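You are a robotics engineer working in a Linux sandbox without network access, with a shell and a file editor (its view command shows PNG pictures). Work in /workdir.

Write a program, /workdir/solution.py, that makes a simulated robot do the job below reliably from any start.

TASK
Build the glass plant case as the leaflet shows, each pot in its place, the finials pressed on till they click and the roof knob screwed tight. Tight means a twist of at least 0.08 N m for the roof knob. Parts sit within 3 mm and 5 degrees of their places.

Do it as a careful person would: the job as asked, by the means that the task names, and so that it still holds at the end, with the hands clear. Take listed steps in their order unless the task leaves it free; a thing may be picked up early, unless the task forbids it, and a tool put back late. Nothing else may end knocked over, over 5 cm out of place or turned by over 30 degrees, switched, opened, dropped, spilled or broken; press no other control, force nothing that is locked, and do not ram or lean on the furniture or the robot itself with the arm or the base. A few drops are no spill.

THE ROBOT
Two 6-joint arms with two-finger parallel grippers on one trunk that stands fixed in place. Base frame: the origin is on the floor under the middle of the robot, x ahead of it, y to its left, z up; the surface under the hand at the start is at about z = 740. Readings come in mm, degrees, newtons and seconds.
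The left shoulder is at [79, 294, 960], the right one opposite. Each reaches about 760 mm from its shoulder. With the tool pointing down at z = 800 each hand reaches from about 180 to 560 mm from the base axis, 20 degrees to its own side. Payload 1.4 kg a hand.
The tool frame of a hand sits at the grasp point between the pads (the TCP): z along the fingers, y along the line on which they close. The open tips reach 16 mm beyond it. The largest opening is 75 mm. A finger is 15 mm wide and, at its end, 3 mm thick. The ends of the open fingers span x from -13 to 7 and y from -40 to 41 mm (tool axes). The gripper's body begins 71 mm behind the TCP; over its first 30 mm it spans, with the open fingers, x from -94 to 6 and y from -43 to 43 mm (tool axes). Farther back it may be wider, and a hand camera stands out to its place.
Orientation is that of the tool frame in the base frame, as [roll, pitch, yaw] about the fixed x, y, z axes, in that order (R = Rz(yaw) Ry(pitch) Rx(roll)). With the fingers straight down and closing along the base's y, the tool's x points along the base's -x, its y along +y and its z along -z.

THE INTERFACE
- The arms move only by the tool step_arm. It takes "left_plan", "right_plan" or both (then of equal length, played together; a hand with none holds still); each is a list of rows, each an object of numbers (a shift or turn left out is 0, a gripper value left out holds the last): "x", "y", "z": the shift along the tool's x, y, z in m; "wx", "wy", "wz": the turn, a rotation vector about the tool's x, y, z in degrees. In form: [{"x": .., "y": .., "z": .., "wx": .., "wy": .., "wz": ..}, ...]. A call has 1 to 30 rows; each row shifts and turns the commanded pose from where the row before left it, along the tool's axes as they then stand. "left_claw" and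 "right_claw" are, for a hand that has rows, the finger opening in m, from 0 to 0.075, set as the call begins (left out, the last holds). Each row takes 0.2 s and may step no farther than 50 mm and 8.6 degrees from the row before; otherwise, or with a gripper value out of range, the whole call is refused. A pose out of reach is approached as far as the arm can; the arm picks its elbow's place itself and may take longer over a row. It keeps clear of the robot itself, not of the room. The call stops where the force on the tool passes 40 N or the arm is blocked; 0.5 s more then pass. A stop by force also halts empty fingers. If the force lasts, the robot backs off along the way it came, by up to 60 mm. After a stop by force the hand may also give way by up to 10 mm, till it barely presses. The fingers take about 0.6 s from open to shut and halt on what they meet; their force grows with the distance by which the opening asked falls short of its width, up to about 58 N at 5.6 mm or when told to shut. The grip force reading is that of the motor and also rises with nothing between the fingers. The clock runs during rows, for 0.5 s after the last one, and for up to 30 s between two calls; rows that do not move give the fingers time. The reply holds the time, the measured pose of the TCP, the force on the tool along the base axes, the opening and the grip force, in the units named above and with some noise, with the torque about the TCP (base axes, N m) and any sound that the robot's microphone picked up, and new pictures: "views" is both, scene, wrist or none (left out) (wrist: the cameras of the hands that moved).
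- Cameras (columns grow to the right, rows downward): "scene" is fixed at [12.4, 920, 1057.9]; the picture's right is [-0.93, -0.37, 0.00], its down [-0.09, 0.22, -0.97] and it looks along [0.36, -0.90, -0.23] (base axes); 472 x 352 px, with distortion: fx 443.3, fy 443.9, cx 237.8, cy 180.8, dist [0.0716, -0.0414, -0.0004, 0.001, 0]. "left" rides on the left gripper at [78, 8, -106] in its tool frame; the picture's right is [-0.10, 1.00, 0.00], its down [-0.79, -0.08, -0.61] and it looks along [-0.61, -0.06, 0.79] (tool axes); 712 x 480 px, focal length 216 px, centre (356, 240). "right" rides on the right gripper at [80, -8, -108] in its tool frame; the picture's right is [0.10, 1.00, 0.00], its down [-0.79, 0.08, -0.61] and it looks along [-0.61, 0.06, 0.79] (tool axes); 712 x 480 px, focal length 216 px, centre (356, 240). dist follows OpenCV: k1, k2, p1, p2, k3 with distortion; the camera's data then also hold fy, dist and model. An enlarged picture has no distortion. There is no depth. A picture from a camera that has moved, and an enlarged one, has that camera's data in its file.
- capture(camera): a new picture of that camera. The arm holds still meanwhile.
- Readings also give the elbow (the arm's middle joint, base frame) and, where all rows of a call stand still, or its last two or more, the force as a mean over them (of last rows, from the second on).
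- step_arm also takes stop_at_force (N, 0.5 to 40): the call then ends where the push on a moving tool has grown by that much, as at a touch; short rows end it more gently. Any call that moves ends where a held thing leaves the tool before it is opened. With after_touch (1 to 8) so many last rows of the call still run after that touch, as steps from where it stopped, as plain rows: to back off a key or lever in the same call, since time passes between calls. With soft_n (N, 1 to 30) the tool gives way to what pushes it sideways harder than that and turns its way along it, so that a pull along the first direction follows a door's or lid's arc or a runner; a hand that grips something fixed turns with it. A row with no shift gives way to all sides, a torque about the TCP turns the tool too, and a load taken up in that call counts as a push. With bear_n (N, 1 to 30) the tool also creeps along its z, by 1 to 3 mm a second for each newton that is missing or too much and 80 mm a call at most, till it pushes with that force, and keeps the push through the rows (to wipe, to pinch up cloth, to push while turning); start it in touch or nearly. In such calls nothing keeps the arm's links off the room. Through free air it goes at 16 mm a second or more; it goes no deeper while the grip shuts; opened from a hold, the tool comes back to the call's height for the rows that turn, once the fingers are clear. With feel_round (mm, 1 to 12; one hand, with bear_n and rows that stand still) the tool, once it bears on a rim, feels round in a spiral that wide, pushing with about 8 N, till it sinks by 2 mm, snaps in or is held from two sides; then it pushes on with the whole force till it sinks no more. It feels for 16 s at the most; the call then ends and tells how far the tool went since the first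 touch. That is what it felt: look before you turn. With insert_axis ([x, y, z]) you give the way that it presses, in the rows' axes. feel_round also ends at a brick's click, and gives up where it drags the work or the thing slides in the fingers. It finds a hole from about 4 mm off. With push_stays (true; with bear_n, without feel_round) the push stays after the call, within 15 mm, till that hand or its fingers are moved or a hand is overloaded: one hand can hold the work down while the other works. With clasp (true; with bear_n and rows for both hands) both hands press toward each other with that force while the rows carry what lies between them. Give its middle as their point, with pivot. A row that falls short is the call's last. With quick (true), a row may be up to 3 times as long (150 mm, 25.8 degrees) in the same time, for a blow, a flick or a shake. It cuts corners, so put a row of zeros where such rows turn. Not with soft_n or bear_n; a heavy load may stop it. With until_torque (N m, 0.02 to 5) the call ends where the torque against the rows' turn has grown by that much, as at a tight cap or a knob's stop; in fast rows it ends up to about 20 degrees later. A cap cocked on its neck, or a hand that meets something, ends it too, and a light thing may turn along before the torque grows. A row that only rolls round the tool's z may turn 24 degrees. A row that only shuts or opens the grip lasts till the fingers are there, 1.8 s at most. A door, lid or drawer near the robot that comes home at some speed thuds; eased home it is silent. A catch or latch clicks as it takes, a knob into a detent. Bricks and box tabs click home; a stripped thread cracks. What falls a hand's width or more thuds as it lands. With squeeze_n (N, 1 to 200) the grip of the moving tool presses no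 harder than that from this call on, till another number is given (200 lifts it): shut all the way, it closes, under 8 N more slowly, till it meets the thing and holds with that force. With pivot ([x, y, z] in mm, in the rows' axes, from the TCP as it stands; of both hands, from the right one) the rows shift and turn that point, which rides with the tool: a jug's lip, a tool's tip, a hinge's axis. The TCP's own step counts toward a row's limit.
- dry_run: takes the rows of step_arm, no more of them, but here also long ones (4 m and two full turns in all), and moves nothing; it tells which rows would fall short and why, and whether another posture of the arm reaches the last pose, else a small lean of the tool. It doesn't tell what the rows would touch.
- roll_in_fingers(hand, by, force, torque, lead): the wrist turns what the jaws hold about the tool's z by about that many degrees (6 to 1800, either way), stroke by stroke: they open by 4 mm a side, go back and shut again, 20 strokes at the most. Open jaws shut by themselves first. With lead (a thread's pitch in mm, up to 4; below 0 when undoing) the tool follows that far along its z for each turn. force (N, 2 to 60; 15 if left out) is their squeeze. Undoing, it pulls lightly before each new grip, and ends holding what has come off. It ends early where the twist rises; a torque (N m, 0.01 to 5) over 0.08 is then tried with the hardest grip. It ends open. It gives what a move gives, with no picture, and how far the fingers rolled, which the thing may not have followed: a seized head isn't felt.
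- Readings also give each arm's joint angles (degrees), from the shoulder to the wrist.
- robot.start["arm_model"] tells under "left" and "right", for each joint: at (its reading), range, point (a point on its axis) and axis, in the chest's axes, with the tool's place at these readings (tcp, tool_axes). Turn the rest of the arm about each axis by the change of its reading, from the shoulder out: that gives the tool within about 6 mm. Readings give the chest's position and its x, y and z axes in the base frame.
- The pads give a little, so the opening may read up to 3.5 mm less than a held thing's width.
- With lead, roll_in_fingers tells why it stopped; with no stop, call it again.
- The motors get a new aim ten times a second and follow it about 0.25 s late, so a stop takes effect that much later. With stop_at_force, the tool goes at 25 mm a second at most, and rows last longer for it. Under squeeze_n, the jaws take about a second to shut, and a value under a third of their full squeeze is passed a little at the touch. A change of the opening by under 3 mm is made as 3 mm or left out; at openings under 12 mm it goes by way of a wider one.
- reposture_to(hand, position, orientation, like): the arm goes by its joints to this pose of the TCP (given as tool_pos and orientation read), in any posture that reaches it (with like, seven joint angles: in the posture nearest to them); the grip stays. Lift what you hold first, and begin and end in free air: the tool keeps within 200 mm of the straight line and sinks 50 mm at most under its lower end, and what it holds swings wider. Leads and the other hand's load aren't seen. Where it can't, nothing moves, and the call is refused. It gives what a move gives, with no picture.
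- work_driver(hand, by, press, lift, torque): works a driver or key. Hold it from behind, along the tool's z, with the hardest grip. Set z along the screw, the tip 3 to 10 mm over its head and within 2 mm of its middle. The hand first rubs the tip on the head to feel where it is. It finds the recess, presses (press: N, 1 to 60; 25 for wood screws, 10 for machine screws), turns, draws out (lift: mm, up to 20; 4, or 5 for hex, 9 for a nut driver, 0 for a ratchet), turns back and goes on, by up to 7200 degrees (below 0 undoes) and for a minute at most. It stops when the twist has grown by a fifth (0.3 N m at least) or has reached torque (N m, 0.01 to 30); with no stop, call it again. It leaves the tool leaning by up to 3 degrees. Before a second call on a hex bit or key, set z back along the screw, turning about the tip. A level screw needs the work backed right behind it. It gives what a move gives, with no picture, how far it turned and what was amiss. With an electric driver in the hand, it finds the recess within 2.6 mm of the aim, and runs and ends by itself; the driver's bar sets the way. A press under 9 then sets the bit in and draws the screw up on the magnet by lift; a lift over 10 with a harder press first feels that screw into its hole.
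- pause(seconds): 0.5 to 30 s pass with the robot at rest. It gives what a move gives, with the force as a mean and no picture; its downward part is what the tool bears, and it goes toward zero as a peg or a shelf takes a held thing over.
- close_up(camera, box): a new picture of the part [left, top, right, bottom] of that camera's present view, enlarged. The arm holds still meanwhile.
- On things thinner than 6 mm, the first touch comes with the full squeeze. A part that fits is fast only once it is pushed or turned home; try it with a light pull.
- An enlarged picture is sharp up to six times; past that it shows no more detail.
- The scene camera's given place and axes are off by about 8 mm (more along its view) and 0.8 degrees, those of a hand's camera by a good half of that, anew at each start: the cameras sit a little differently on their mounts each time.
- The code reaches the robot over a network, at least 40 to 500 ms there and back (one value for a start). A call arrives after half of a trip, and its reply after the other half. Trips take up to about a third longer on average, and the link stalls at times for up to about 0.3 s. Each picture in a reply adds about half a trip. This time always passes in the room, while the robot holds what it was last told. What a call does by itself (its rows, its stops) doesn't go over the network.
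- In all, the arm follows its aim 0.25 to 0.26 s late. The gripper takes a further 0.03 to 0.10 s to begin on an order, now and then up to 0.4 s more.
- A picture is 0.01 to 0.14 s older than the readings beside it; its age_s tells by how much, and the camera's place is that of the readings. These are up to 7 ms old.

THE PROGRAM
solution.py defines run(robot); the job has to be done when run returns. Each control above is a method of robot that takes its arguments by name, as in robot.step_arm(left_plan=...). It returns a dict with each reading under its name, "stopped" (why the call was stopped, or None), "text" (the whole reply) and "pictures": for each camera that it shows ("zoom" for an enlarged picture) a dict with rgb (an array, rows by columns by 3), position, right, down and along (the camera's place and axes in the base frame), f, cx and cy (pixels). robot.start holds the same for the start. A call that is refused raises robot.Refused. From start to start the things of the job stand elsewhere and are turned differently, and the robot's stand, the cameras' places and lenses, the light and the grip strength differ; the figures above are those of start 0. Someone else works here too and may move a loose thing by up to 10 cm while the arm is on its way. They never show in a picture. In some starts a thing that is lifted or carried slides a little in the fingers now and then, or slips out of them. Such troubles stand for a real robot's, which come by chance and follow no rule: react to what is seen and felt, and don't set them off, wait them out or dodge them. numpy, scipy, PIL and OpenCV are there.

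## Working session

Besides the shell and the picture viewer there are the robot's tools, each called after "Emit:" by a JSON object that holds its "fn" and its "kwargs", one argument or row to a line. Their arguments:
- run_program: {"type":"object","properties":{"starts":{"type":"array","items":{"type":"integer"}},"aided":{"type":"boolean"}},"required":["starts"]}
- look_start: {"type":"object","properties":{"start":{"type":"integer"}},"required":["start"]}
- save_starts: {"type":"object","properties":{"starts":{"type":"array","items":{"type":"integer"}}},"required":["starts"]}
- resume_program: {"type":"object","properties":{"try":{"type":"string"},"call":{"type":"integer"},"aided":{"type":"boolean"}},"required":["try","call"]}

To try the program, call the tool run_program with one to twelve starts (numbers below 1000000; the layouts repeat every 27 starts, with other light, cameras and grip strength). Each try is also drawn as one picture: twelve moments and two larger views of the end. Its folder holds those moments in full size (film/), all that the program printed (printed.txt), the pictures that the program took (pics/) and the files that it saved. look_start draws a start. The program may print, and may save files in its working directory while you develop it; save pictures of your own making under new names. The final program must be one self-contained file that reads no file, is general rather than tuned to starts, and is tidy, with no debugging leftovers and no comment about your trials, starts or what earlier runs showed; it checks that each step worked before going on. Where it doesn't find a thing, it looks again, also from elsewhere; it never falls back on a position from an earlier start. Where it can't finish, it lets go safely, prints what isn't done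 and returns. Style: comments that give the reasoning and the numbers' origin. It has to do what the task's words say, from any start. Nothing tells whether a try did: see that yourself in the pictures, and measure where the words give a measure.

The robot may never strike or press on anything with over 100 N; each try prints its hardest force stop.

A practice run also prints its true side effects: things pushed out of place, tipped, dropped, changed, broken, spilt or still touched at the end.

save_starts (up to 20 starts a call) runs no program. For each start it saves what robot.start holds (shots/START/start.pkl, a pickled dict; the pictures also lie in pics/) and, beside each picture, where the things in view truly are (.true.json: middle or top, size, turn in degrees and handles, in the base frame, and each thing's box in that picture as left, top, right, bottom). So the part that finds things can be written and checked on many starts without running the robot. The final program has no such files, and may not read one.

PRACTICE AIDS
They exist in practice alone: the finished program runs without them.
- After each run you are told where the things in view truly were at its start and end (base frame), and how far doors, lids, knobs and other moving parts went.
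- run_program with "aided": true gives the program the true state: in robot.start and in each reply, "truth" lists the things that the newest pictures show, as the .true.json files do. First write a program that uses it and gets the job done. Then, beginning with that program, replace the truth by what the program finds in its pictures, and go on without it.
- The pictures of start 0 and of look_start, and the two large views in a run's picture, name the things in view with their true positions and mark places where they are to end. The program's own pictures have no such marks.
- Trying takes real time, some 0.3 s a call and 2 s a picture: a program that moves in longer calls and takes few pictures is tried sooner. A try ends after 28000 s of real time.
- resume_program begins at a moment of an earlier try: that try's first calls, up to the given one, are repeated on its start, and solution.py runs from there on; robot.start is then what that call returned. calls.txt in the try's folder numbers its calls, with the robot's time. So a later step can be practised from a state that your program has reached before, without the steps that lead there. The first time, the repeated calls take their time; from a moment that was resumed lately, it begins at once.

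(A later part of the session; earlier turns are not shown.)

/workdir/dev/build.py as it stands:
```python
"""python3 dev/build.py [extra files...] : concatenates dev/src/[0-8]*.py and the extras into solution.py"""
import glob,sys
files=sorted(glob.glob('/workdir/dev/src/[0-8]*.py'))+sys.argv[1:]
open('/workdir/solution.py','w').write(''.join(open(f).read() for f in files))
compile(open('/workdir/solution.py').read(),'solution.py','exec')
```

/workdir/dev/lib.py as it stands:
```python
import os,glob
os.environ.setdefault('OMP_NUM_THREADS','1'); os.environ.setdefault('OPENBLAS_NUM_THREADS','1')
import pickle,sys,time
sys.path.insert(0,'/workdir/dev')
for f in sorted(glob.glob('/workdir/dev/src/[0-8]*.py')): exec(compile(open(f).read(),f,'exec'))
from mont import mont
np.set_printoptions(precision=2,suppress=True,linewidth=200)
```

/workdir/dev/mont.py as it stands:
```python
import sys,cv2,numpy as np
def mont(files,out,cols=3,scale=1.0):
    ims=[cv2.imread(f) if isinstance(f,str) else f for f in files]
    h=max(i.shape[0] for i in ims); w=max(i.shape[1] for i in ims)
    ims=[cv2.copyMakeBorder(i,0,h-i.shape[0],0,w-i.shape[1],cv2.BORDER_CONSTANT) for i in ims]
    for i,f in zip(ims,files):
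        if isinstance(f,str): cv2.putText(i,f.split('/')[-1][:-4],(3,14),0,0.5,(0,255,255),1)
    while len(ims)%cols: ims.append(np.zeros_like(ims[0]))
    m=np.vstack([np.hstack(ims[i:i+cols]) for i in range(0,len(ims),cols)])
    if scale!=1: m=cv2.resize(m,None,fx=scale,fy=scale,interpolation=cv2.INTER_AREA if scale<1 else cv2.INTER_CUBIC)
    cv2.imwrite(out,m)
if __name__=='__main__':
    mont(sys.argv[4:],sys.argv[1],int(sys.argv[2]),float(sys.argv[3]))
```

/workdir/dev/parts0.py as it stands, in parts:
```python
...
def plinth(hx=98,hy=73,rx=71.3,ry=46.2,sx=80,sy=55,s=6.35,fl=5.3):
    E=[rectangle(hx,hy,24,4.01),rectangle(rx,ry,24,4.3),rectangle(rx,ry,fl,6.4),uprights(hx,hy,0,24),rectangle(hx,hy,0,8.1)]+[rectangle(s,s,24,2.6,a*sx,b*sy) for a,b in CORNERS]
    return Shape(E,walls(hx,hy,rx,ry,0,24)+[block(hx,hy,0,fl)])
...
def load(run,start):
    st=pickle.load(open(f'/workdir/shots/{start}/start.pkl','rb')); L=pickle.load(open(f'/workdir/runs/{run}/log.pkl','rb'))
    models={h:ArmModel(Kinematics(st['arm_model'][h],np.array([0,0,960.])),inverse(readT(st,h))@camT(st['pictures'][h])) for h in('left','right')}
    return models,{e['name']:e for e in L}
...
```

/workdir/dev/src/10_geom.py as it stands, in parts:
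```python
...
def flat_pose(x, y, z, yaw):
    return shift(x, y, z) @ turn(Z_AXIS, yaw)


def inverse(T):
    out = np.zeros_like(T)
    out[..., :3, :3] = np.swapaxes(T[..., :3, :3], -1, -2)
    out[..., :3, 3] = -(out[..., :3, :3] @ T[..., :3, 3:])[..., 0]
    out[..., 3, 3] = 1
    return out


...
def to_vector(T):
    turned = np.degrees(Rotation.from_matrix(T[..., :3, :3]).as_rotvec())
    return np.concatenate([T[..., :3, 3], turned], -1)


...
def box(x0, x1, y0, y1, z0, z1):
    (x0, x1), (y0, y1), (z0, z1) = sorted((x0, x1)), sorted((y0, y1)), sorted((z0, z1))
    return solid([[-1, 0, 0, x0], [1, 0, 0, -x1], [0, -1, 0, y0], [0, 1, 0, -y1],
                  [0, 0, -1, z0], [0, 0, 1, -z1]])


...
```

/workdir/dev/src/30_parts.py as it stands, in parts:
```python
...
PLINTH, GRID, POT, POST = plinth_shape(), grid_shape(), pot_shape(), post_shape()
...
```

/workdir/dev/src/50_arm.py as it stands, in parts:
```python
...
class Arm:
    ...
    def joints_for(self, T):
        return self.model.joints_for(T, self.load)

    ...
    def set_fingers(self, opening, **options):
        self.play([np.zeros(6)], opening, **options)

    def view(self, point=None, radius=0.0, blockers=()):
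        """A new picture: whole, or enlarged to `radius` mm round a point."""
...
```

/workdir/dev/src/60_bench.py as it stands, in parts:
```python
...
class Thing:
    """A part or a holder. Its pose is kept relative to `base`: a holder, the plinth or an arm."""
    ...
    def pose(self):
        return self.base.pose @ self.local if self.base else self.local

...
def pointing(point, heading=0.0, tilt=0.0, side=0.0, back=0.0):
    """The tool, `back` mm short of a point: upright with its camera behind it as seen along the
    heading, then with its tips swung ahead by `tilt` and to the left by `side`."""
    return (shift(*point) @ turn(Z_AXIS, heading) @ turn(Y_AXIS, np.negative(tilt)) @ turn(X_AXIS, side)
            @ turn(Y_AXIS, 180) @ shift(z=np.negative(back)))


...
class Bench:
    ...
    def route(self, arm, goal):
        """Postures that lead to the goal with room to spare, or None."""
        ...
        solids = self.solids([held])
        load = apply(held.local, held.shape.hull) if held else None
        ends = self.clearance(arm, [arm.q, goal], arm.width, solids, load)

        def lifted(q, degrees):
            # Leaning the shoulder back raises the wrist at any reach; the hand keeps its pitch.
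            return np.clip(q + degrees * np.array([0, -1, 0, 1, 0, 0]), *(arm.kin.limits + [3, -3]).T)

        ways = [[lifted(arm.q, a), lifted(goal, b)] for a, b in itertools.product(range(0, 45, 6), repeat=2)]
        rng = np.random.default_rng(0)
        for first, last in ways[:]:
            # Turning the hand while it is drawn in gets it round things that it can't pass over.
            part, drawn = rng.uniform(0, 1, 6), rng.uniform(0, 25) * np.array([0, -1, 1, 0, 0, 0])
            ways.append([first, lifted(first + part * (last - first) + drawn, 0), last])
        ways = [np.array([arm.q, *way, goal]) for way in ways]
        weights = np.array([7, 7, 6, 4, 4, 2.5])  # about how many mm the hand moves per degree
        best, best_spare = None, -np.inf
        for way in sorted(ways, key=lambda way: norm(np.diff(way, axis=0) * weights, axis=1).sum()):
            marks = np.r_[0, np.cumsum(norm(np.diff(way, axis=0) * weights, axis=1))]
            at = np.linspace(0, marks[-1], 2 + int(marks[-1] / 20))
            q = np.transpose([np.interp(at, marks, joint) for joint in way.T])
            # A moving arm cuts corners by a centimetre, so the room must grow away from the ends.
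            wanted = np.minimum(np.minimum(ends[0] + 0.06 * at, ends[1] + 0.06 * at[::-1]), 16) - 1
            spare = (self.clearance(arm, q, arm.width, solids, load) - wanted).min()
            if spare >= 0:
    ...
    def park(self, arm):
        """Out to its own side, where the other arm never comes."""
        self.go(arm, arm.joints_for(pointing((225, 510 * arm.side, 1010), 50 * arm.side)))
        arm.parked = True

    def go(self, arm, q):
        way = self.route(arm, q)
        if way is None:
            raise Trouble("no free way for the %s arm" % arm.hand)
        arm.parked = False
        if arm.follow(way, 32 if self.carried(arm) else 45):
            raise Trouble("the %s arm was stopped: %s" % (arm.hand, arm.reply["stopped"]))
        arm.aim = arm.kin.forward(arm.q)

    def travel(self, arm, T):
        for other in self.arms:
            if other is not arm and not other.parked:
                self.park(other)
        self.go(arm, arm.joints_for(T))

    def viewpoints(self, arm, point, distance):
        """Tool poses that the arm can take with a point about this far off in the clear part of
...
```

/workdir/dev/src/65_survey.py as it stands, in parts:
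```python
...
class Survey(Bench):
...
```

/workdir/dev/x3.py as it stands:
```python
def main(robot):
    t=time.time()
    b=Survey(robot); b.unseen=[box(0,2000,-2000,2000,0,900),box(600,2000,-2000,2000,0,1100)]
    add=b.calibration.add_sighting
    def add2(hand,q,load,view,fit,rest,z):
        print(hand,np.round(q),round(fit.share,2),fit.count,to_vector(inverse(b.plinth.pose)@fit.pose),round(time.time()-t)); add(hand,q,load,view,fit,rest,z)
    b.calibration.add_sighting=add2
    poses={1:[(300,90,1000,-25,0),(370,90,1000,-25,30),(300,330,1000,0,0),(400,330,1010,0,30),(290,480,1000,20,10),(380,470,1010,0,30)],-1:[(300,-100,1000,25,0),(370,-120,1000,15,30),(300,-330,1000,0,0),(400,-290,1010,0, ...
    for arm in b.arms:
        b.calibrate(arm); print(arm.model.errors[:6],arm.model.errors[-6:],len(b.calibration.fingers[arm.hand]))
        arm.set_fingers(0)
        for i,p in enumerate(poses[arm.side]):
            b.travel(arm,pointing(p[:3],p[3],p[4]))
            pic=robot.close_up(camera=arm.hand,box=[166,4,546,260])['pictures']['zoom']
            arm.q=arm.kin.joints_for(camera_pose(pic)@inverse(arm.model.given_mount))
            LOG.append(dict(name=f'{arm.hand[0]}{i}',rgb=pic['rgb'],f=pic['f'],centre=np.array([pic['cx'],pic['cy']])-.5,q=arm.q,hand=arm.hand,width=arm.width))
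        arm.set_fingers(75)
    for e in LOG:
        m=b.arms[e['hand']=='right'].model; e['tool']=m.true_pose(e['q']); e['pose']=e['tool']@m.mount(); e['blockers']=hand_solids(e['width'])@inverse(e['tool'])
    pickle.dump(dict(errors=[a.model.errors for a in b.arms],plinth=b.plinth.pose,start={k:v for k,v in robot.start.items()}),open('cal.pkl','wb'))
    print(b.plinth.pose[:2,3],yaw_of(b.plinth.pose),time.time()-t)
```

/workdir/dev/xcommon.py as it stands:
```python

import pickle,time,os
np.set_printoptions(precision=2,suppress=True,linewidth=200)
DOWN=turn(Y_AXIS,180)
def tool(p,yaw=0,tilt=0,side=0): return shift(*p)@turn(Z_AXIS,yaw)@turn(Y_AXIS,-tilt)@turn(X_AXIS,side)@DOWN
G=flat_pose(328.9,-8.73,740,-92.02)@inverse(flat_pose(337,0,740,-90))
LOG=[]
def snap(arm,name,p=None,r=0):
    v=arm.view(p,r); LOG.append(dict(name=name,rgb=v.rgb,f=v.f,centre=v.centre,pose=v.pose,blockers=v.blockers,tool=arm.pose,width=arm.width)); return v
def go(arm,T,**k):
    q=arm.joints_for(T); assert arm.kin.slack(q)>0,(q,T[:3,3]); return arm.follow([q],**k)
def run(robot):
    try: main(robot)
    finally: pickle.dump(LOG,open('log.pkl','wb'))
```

View /workdir/pics/m.png

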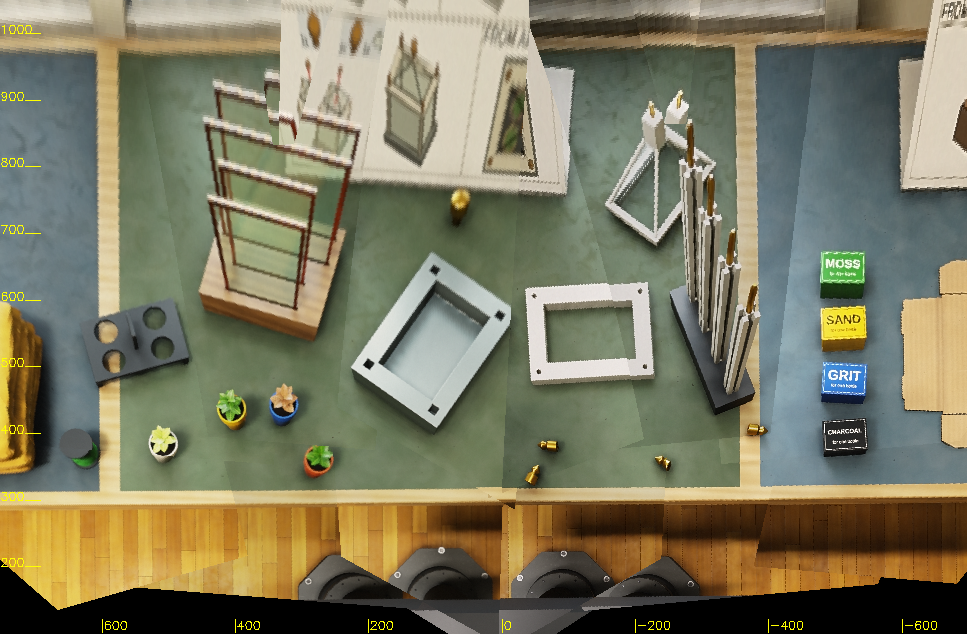

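```bash
cd /workdir && cat runs/011_start3/printed.txt | tail -20; cat runs/011_start12/printed.txt | tail -20; cat > dev/t_route.py <<'EOF'
from lib import *
class R: pass
r=R(); r.start=pickle.load(open('/workdir/shots/3/start.pkl','rb'))
b=Survey(r); b.unseen=[box(0,2000,-2000,2000,0,900),box(600,2000,-2000,2000,0,1100)]
b.plinth=Thing('plinth',PLINTH,flat_pose(337,0,740,-90)); b.things.append(b.plinth)
arm=b.arms[0]
t=time.time(); tools,cost=b.viewpoints(arm,b.plinth.middle,290); print(len(tools),time.time()-t)
Q=arm.joints_for(tools); rng=np.random.default_rng(1); fails=0; t=time.time()
for k in range(60):
    i,j=rng.integers(len(Q),size=2); arm.q=Q[i]; t0=time.time(); w=b.route(arm,Q[j])
    if w is None or time.time()-t0>1: print(Q[i].round(),Q[j].round(),w is None,round(time.time()-t0,1))
print(time.time()-t)
print(arm.kin.limits)
EOF
cd dev && python3 t_route.py
```

```text
Traceback (most recent call last):
  File "solution.py", line 1178, in run
    try: main(robot)
         ~~~~^^^^^^^
  File "solution.py", line 1189, in main
    b.calibrate(arm); print(arm.model.errors[:6],arm.model.errors[-6:],len(b.calibration.fingers[arm.hand]))
    ~~~~~~~~~~~^^^^^
  File "solution.py", line 1163, in calibrate
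    self.travel(arm, tools[np.argmax(unlike / 40 - cost)])
    ~~~~~~~~~~~^^^^^^^^^^^^^^^^^^^^^^^^^^^^^^^^^^^^^^^^^^^
  File "solution.py", line 1063, in travel
    self.go(arm, arm.joints_for(T))
    ~~~~~~~^^^^^^^^^^^^^^^^^^^^^^^^
  File "solution.py", line 1053, in go
    raise Trouble("no free way for the %s arm" % arm.hand)
<run_path>.Trouble: no free way for the left arm
left [42. 14. 86. 69. 93. 17.] 0.81 319 [-0.   -0.    8.57 -1.36  0.91  0.01] 9
left [ 16. -37. 147.  24.  86. -97.] 0.75 345 [-4.75 -1.13 -4.    1.47 -0.15 -0.14] 13
left [-17.  -3. 128.  39.  45.  46.] 0.83 369 [-2.65 -0.66  6.39  0.07  1.19  0.74] 18
left [ 2. 38. 63. 74. 63. 67.] 0.97 422 [-0.83  0.46 -2.36  0.01  0.07  0.13] 21
left [ 47.  39.  63.  74. 120. -63.] 0.98 405 [-0.57 -0.27 -0.72  0.12 -0.14 -0.24] 26
left [ 33. -35. 147.  23.  98.  97.] 0.9 410 [-0.27  0.24 -0.94 -0.06 -0.16  0.08] 31
[-0.   -0.33  0.25  0.21 -1.99 -1.64] [-1.3   0.31 -5.54  0.28 -0.27 -0.27] 2
right [50. 28. 65. 75. 95. 25.] 0.9 369 [-10.42 -11.97   7.38   0.02   2.7    2.97] 59
right [ 36.  -8. 131.  12.  89. -96.] 0.96 419 [-3.57 -1.17 -4.83  0.65 -0.26 -0.88] 65
right [ 11.  14. 111.  28.  49.  58.] 0.97 416 [ 6.3  -0.43  0.14  0.06 -0.18  0.01] 71
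right [ 72.  13. 111.  29. 136. -62.] 0.99 440 [-0.69 -0.81 -0.39  0.01  0.15 -0.06] 78
right [ 12.  37.  64.  66.  57. -93.] 0.93 424 [ 0.31 -1.22 -0.62 -0.06  0.01  0.18] 82
right [ 46.  -7. 129.  12.  96.  92.] 0.95 419 [ 2.78 -0.33 -0.75  0.12  0.03 -0.06] 87
[-0.33  0.67  0.03 -0.92 -3.63  2.16] [ 0.58 -4.26 -6.5  -0.23 -0.14  0.13] 2
[518.91 102.53] 144.84314062553852 104.59414196014404
36 0.011708498001098633
0.655421257019043
[[-148.  173.]
 [ -88.  118.]
 [   2.  175.]
 [ -88.   88.]
 [   2.  178.]
 [-118.  118.]]
```

```bash
cd /workdir && python3 - <<'EOF'
import re
s=open('dev/src/60_bench.py').read()
old=s[s.index("        ways = [[lifted(arm.q, a)"):s.index("        ways = [np.array([arm.q, *way, goal])")]
new='''        ways = [[lifted(arm.q, a), lifted(goal, b)] for a, b in itertools.product(range(0, 45, 6), repeat=2)]
        rng = np.random.default_rng(0)
        for first, last in ways * 3:
            # Turning the hand while it is drawn in or stretched out gets it round things that it
            # can't pass over.
            aside = rng.uniform(-1, 1, 6) * [10, 0, 25, 25, 15, 15]
            middle = first + rng.uniform(0, 1, 6) * (last - first) + aside
            ways.append([first, lifted(middle, rng.uniform(0, 20)), last])
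'''
s=s.replace(old,new)
s=s.replace('''    def travel(self, arm, T):
        for other in self.arms:
            if other is not arm and not other.parked:
                self.park(other)
        self.go(arm, arm.joints_for(T))
''','''    def travel(self, arm, *choices):
        """Goes to the first of these tool poses that there is a way to."""
        for other in self.arms:
            if other is not arm and not other.parked:
                self.park(other)
        self.go(arm, *arm.joints_for(np.array(choices)))
''')
s=s.replace('''    def go(self, arm, q):
        way = self.route(arm, q)
        if way is None:
''','''    def go(self, arm, *goals):
        ways = (self.route(arm, q) for q in goals[:6])
        way = next((way for way in ways if way is not None), None)
        if way is None:
''')
open('dev/src/60_bench.py','w').write(s)
s=open('dev/src/65_survey.py').read()
s=s.replace("self.travel(arm, tools[np.argmax(unlike / 40 - cost)])","self.travel(arm, *tools[np.argsort(cost - unlike / 40)])")
open('dev/src/65_survey.py','w').write(s)
s=open('dev/x3.py').read()
s=s.replace("        arm.set_fingers(75)\n","""        P=b.plinth.pose[:3,3]
        b.travel(arm,pointing((430,P[1]+80*arm.side,1020),-20*arm.side,50),pointing((400,P[1]+80*arm.side,1020),-20*arm.side,40))
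        v=arm.view((P[0]+340,P[1]-30,850),170)
        LOG.append(dict(name=f'{arm.hand[0]}L',rgb=v.rgb,f=v.f,centre=v.centre,q=arm.q,hand=arm.hand,width=arm.width))
        arm.set_fingers(75)
""")
s=s.replace("print(hand,np.round(q),round(fit.share,2),fit.count,to_vector(inverse(b.plinth.pose)@fit.pose),round(time.time()-t)); add","S.append(round(fit.share,2)); E.append(norm(to_vector(inverse(b.plinth.pose)@fit.pose)[:3]).round(1)); add")
s=s.replace("    add=b.cal","    S=[];E=[];add=b.cal").replace("print(arm.model.errors[:6],arm.model.errors[-6:],len(b.calibration.fingers[arm.hand]))","print(np.array(S),np.array(E),len(b.calibration.fingers[arm.hand])); S.clear(); E.clear()")
open('dev/x3.py','w').write(s)
EOF
python3 dev/build.py dev/xcommon.py dev/x3.py
```

```text
(no output)
```

Emit:
{"fn": "run_program", "kwargs": {
  "starts": [3,9,26]
}}

```text
start 3: the program ran to its end; ended at 120 s after 66 calls; force stops 0; side effects: none; picture: runs/012_start3/film.png
truly, at the start (base frame, mm): case plinth middle [337.0, 0.0, 752.0], turned -90.0 degrees; pot grid middle [256.0, 202.0, 758.0], turned 117.0 degrees; orange thumb pot middle [266.0, 353.0, 773.0], turned -4.0 degrees; blue thumb pot middle [333.0, 416.0, 773.0], turned -17.0 degrees; yellow thumb pot middle [218.0, 415.0, 773.0], turned -28.0 degrees; white thumb pot middle [439.0, 394.0, 773.0], turned 33.0 degrees; corner post middle [454.0, -349.0, 819.0], turned -102.0 degrees; corner post middle [499.0, -358.0, 819.0], turned -102.0 degrees; corner post middle [544.0, -368.0, 819.0], turned -102.0 degrees; corner post middle [589.0, -377.0, 819.0], turned -102.0 degrees; short pane middle [401.0, 241.0, 799.0], turned -96.0 degrees; short pane middle [437.0, 237.0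, 799.0], turned -96.0 degrees; long pane middle [473.0, 234.0, 799.0], turned -96.0 degrees; long pane middle [509.0, 230.0, 799.0], turned -96.0 degrees; top frame middle [266.0, -230.0, 745.0], turned -94.0 degrees; glazed roof middle [432.0, -225.0, 775.0], turned -90.0 degrees
truly, at the end (base frame, mm): case plinth middle [337.0, 0.0, 752.0], turned -90.0 degrees; pot grid middle [256.0, 202.0, 758.0], turned 117.0 degrees; orange thumb pot middle [266.0, 353.0, 773.0], turned -4.0 degrees; blue thumb pot middle [333.0, 416.0, 773.0], turned -17.0 degrees; yellow thumb pot middle [218.0, 415.0, 773.0], turned -28.0 degrees; white thumb pot middle [439.0, 394.0, 773.0], turned 33.0 degrees; corner post middle [454.0, -349.0, 819.0], turned -102.0 degrees; corner post middle [499.0, -358.0, 819.0], turned -102.0 degrees; corner post middle [544.0, -368.0, 819.0], turned -102.0 degrees; corner post middle [589.0, -377.0, 819.0], turned -102.0 degrees; short pane middle [401.0, 241.0, 799.0], turned -96.0 degrees; short pane middle [437.0, 237.0, 799.0], turned -96.0 degrees; long pane middle [473.0, 234.0, 799.0], turned -96.0 degrees; long pane middle [509.0, 230.0, 799.0], turned -96.0 degrees; top frame middle [266.0, -230.0, 745.0], turned -94.0 degrees; glazed roof middle [432.0, -225.0, 775.0], turned -90.0 degrees
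[0.98 0.97 0.98 0.96 0.97 1.  ] [0.6 3.5 2.  0.9 2.3 0.4] 2
[0.92 0.96 0.95 0.92 0.99 0.97] [34.3  3.2  4.6  3.   3.2  2. ] 2
[329.37  -7.22] 87.9435890957453 116.64901924133301

start 9: the program ran to its end; ended at 109 s after 66 calls; force stops 0; side effects: none; picture: runs/012_start9/film.png
truly, at the start (base frame, mm): case plinth middle [511.0, 55.0, 752.0], turned 102.0 degrees; pot grid middle [400.0, 341.0, 758.0], turned 89.0 degrees; orange thumb pot middle [340.0, 114.0, 773.0], turned -12.0 degrees; blue thumb pot middle [559.0, 530.0, 773.0], turned -114.0 degrees; yellow thumb pot middle [374.0, 491.0, 773.0], turned 93.0 degrees; white thumb pot middle [695.0, 307.0, 773.0], turned 9.0 degrees; corner post middle [505.0, -331.0, 819.0], turned -86.0 degrees; corner post middle [551.0, -328.0, 819.0], turned -86.0 degrees; corner post middle [597.0, -324.0, 819.0], turned -86.0 degrees; corner post middle [642.0, -320.0, 819.0], turned -86.0 degrees; short pane middle [505.0, 274.0, 799.0], turned -77.0 degrees; short pane middle [540.0, 282.0, 799.0], turned -77.0 degrees; long pane middle [575.0, 290.0, 799.0], turned -77.0 degrees; long pane middle [610.0, 299.0, 799.0], turned -77.0 degrees; top frame middle [495.0, -184.0, 745.0], turned -9.0 degrees; glazed roof middle [680.0, -30.0, 775.0], turned 101.0 degrees
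truly, at the end (base frame, mm): case plinth middle [511.0, 55.0, 752.0], turned 102.0 degrees; pot grid middle [400.0, 341.0, 758.0], turned 89.0 degrees; orange thumb pot middle [340.0, 114.0, 773.0], turned -12.0 degrees; blue thumb pot middle [559.0, 530.0, 773.0], turned -114.0 degrees; yellow thumb pot middle [374.0, 491.0, 773.0], turned 93.0 degrees; white thumb pot middle [695.0, 307.0, 773.0], turned 9.0 degrees; corner post middle [505.0, -331.0, 819.0], turned -86.0 degrees; corner post middle [551.0, -328.0, 819.0], turned -86.0 degrees; corner post middle [597.0, -324.0, 819.0], turned -86.0 degrees; corner post middle [642.0, -320.0, 819.0], turned -86.0 degrees; short pane middle [505.0, 274.0, 799.0], turned -77.0 degrees; short pane middle [540.0, 282.0, 799.0], turned -77.0 degrees; long pane middle [575.0, 290.0, 799.0], turned -77.0 degrees; long pane middle [610.0, 299.0, 799.0], turned -77.0 degrees; top frame middle [495.0, -184.0, 745.0], turned -9.0 degrees; glazed roof middle [680.0, -30.0, 775.0], turned 101.0 degrees
[0.79 0.89 0.91 0.99 0.85 0.89] [ 5.7 13.6  0.7  0.7  1.2  1.2] 2
[0.86 1.   0.93 0.95 0.92 0.94] [15.3  6.   4.1  2.8  2.2  2.5] 2
[511.26  59.53] 102.47889675691043 107.00344967842102

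start 26: the program ran to its end; ended at 108 s after 66 calls; force stops 0; side effects: none; picture: runs/012_start26/film.png
truly, at the start (base frame, mm): case plinth middle [506.0, 123.0, 752.0], turned -107.0 degrees; pot grid middle [326.0, 381.0, 758.0], turned -101.0 degrees; orange thumb pot middle [326.0, 217.0, 773.0], turned 149.0 degrees; blue thumb pot middle [520.0, 526.0, 773.0], turned -106.0 degrees; yellow thumb pot middle [372.0, 517.0, 773.0], turned 50.0 degrees; white thumb pot middle [751.0, 390.0, 773.0], turned 44.0 degrees; corner post middle [495.0, -191.0, 819.0], turned -87.0 degrees; corner post middle [541.0, -189.0, 819.0], turned -87.0 degrees; corner post middle [587.0, -187.0, 819.0], turned -87.0 degrees; corner post middle [632.0, -185.0, 819.0], turned -87.0 degrees; short pane middle [447.0, 349.0, 799.0], turned -77.0 degrees; short pane middle [482.0, 357.0, 799.0], turned -77.0 degrees; long pane middle [517.0, 365.0, 799.0], turned -77.0 degrees; long pane middle [552.0, 374.0, 799.0], turned -77.0 degrees; top frame middle [375.0, -103.0, 745.0], turned -89.0 degrees; glazed roof middle [560.0, -70.0, 775.0], turned -165.0 degrees
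truly, at the end (base frame, mm): case plinth middle [506.0, 123.0, 752.0], turned -107.0 degrees; pot grid middle [326.0, 381.0, 758.0], turned -101.0 degrees; orange thumb pot middle [326.0, 217.0, 773.0], turned 149.0 degrees; blue thumb pot middle [520.0, 526.0, 773.0], turned -106.0 degrees; yellow thumb pot middle [372.0, 517.0, 773.0], turned 50.0 degrees; white thumb pot middle [751.0, 390.0, 773.0], turned 44.0 degrees; corner post middle [495.0, -191.0, 819.0], turned -87.0 degrees; corner post middle [541.0, -189.0, 819.0], turned -87.0 degrees; corner post middle [587.0, -187.0, 819.0], turned -87.0 degrees; corner post middle [632.0, -185.0, 819.0], turned -87.0 degrees; short pane middle [447.0, 349.0, 799.0], turned -77.0 degrees; short pane middle [482.0, 357.0, 799.0], turned -77.0 degrees; long pane middle [517.0, 365.0, 799.0], turned -77.0 degrees; long pane middle [552.0, 374.0, 799.0], turned -77.0 degrees; top frame middle [375.0, -103.0, 745.0], turned -89.0 degrees; glazed roof middle [560.0, -70.0, 775.0], turned -165.0 degrees
[0.96 0.99 0.98 0.94 0.95 0.93] [0.  5.  1.9 2.  0.6 0.7] 2
[0.93 0.94 0.98 0.99 0.89 0.96] [8.5 6.4 3.8 2.6 3.6 3.6] 2
[509.29 118.22] 72.66372130060763 107.89437127113342
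```

```bash
cd /workdir/dev && python3 - <<'EOF'
from meas import *
ims=[]
for s in (3,9,26):
    L=pickle.load(open(f'/workdir/runs/012_start{s}/log.pkl','rb'))
    ims+=[e['rgb'][::-1,::-1,::-1] for e in L if 'L' in e['name']]
mont(ims,'/workdir/pics/m.png',2,1)
EOF
```

```text
(no output)
```

View /workdir/pics/m.png

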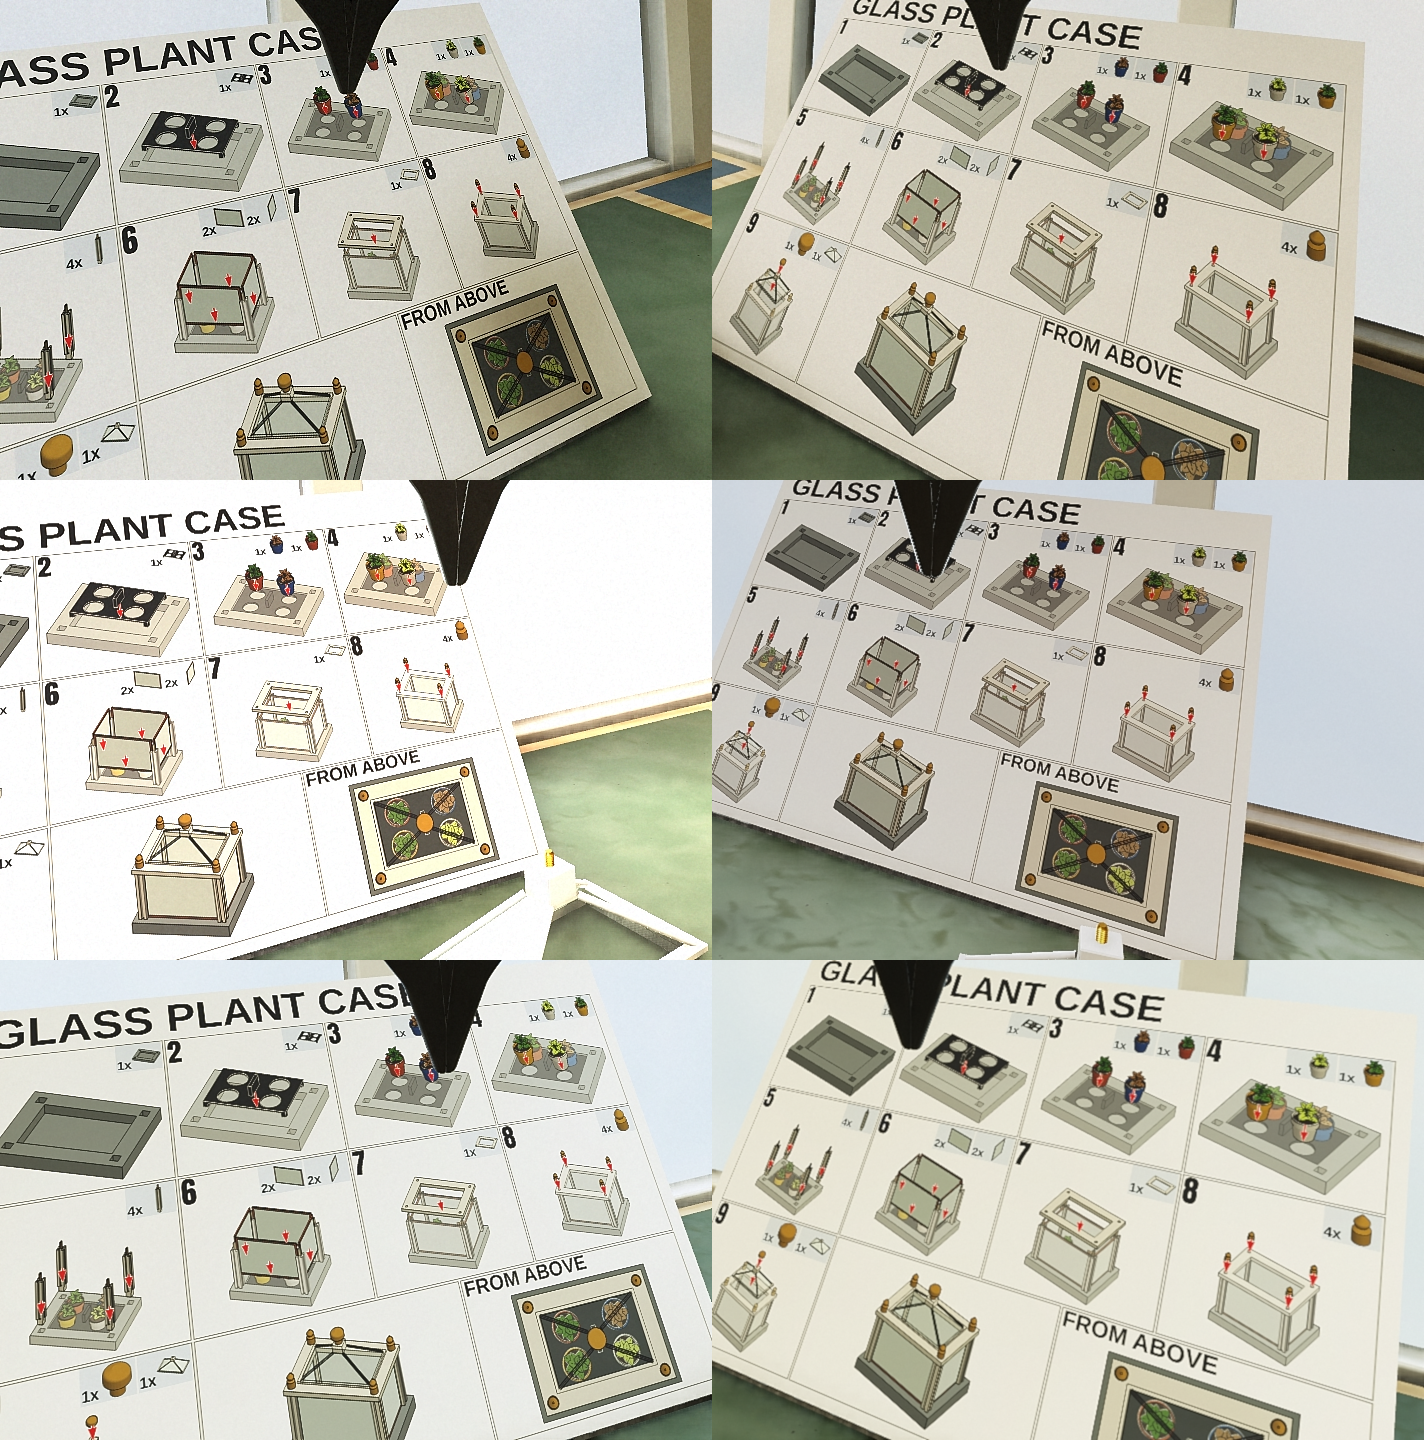

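```bash
cd /workdir && sed -i "s/plinth=b.plinth.pose,start=/plinth=b.plinth.pose,sightings=b.calibration.sightings,fingers=b.calibration.fingers,start=/" dev/x3.py && python3 dev/build.py dev/xcommon.py dev/x3.py
```

```text
(no output)
```

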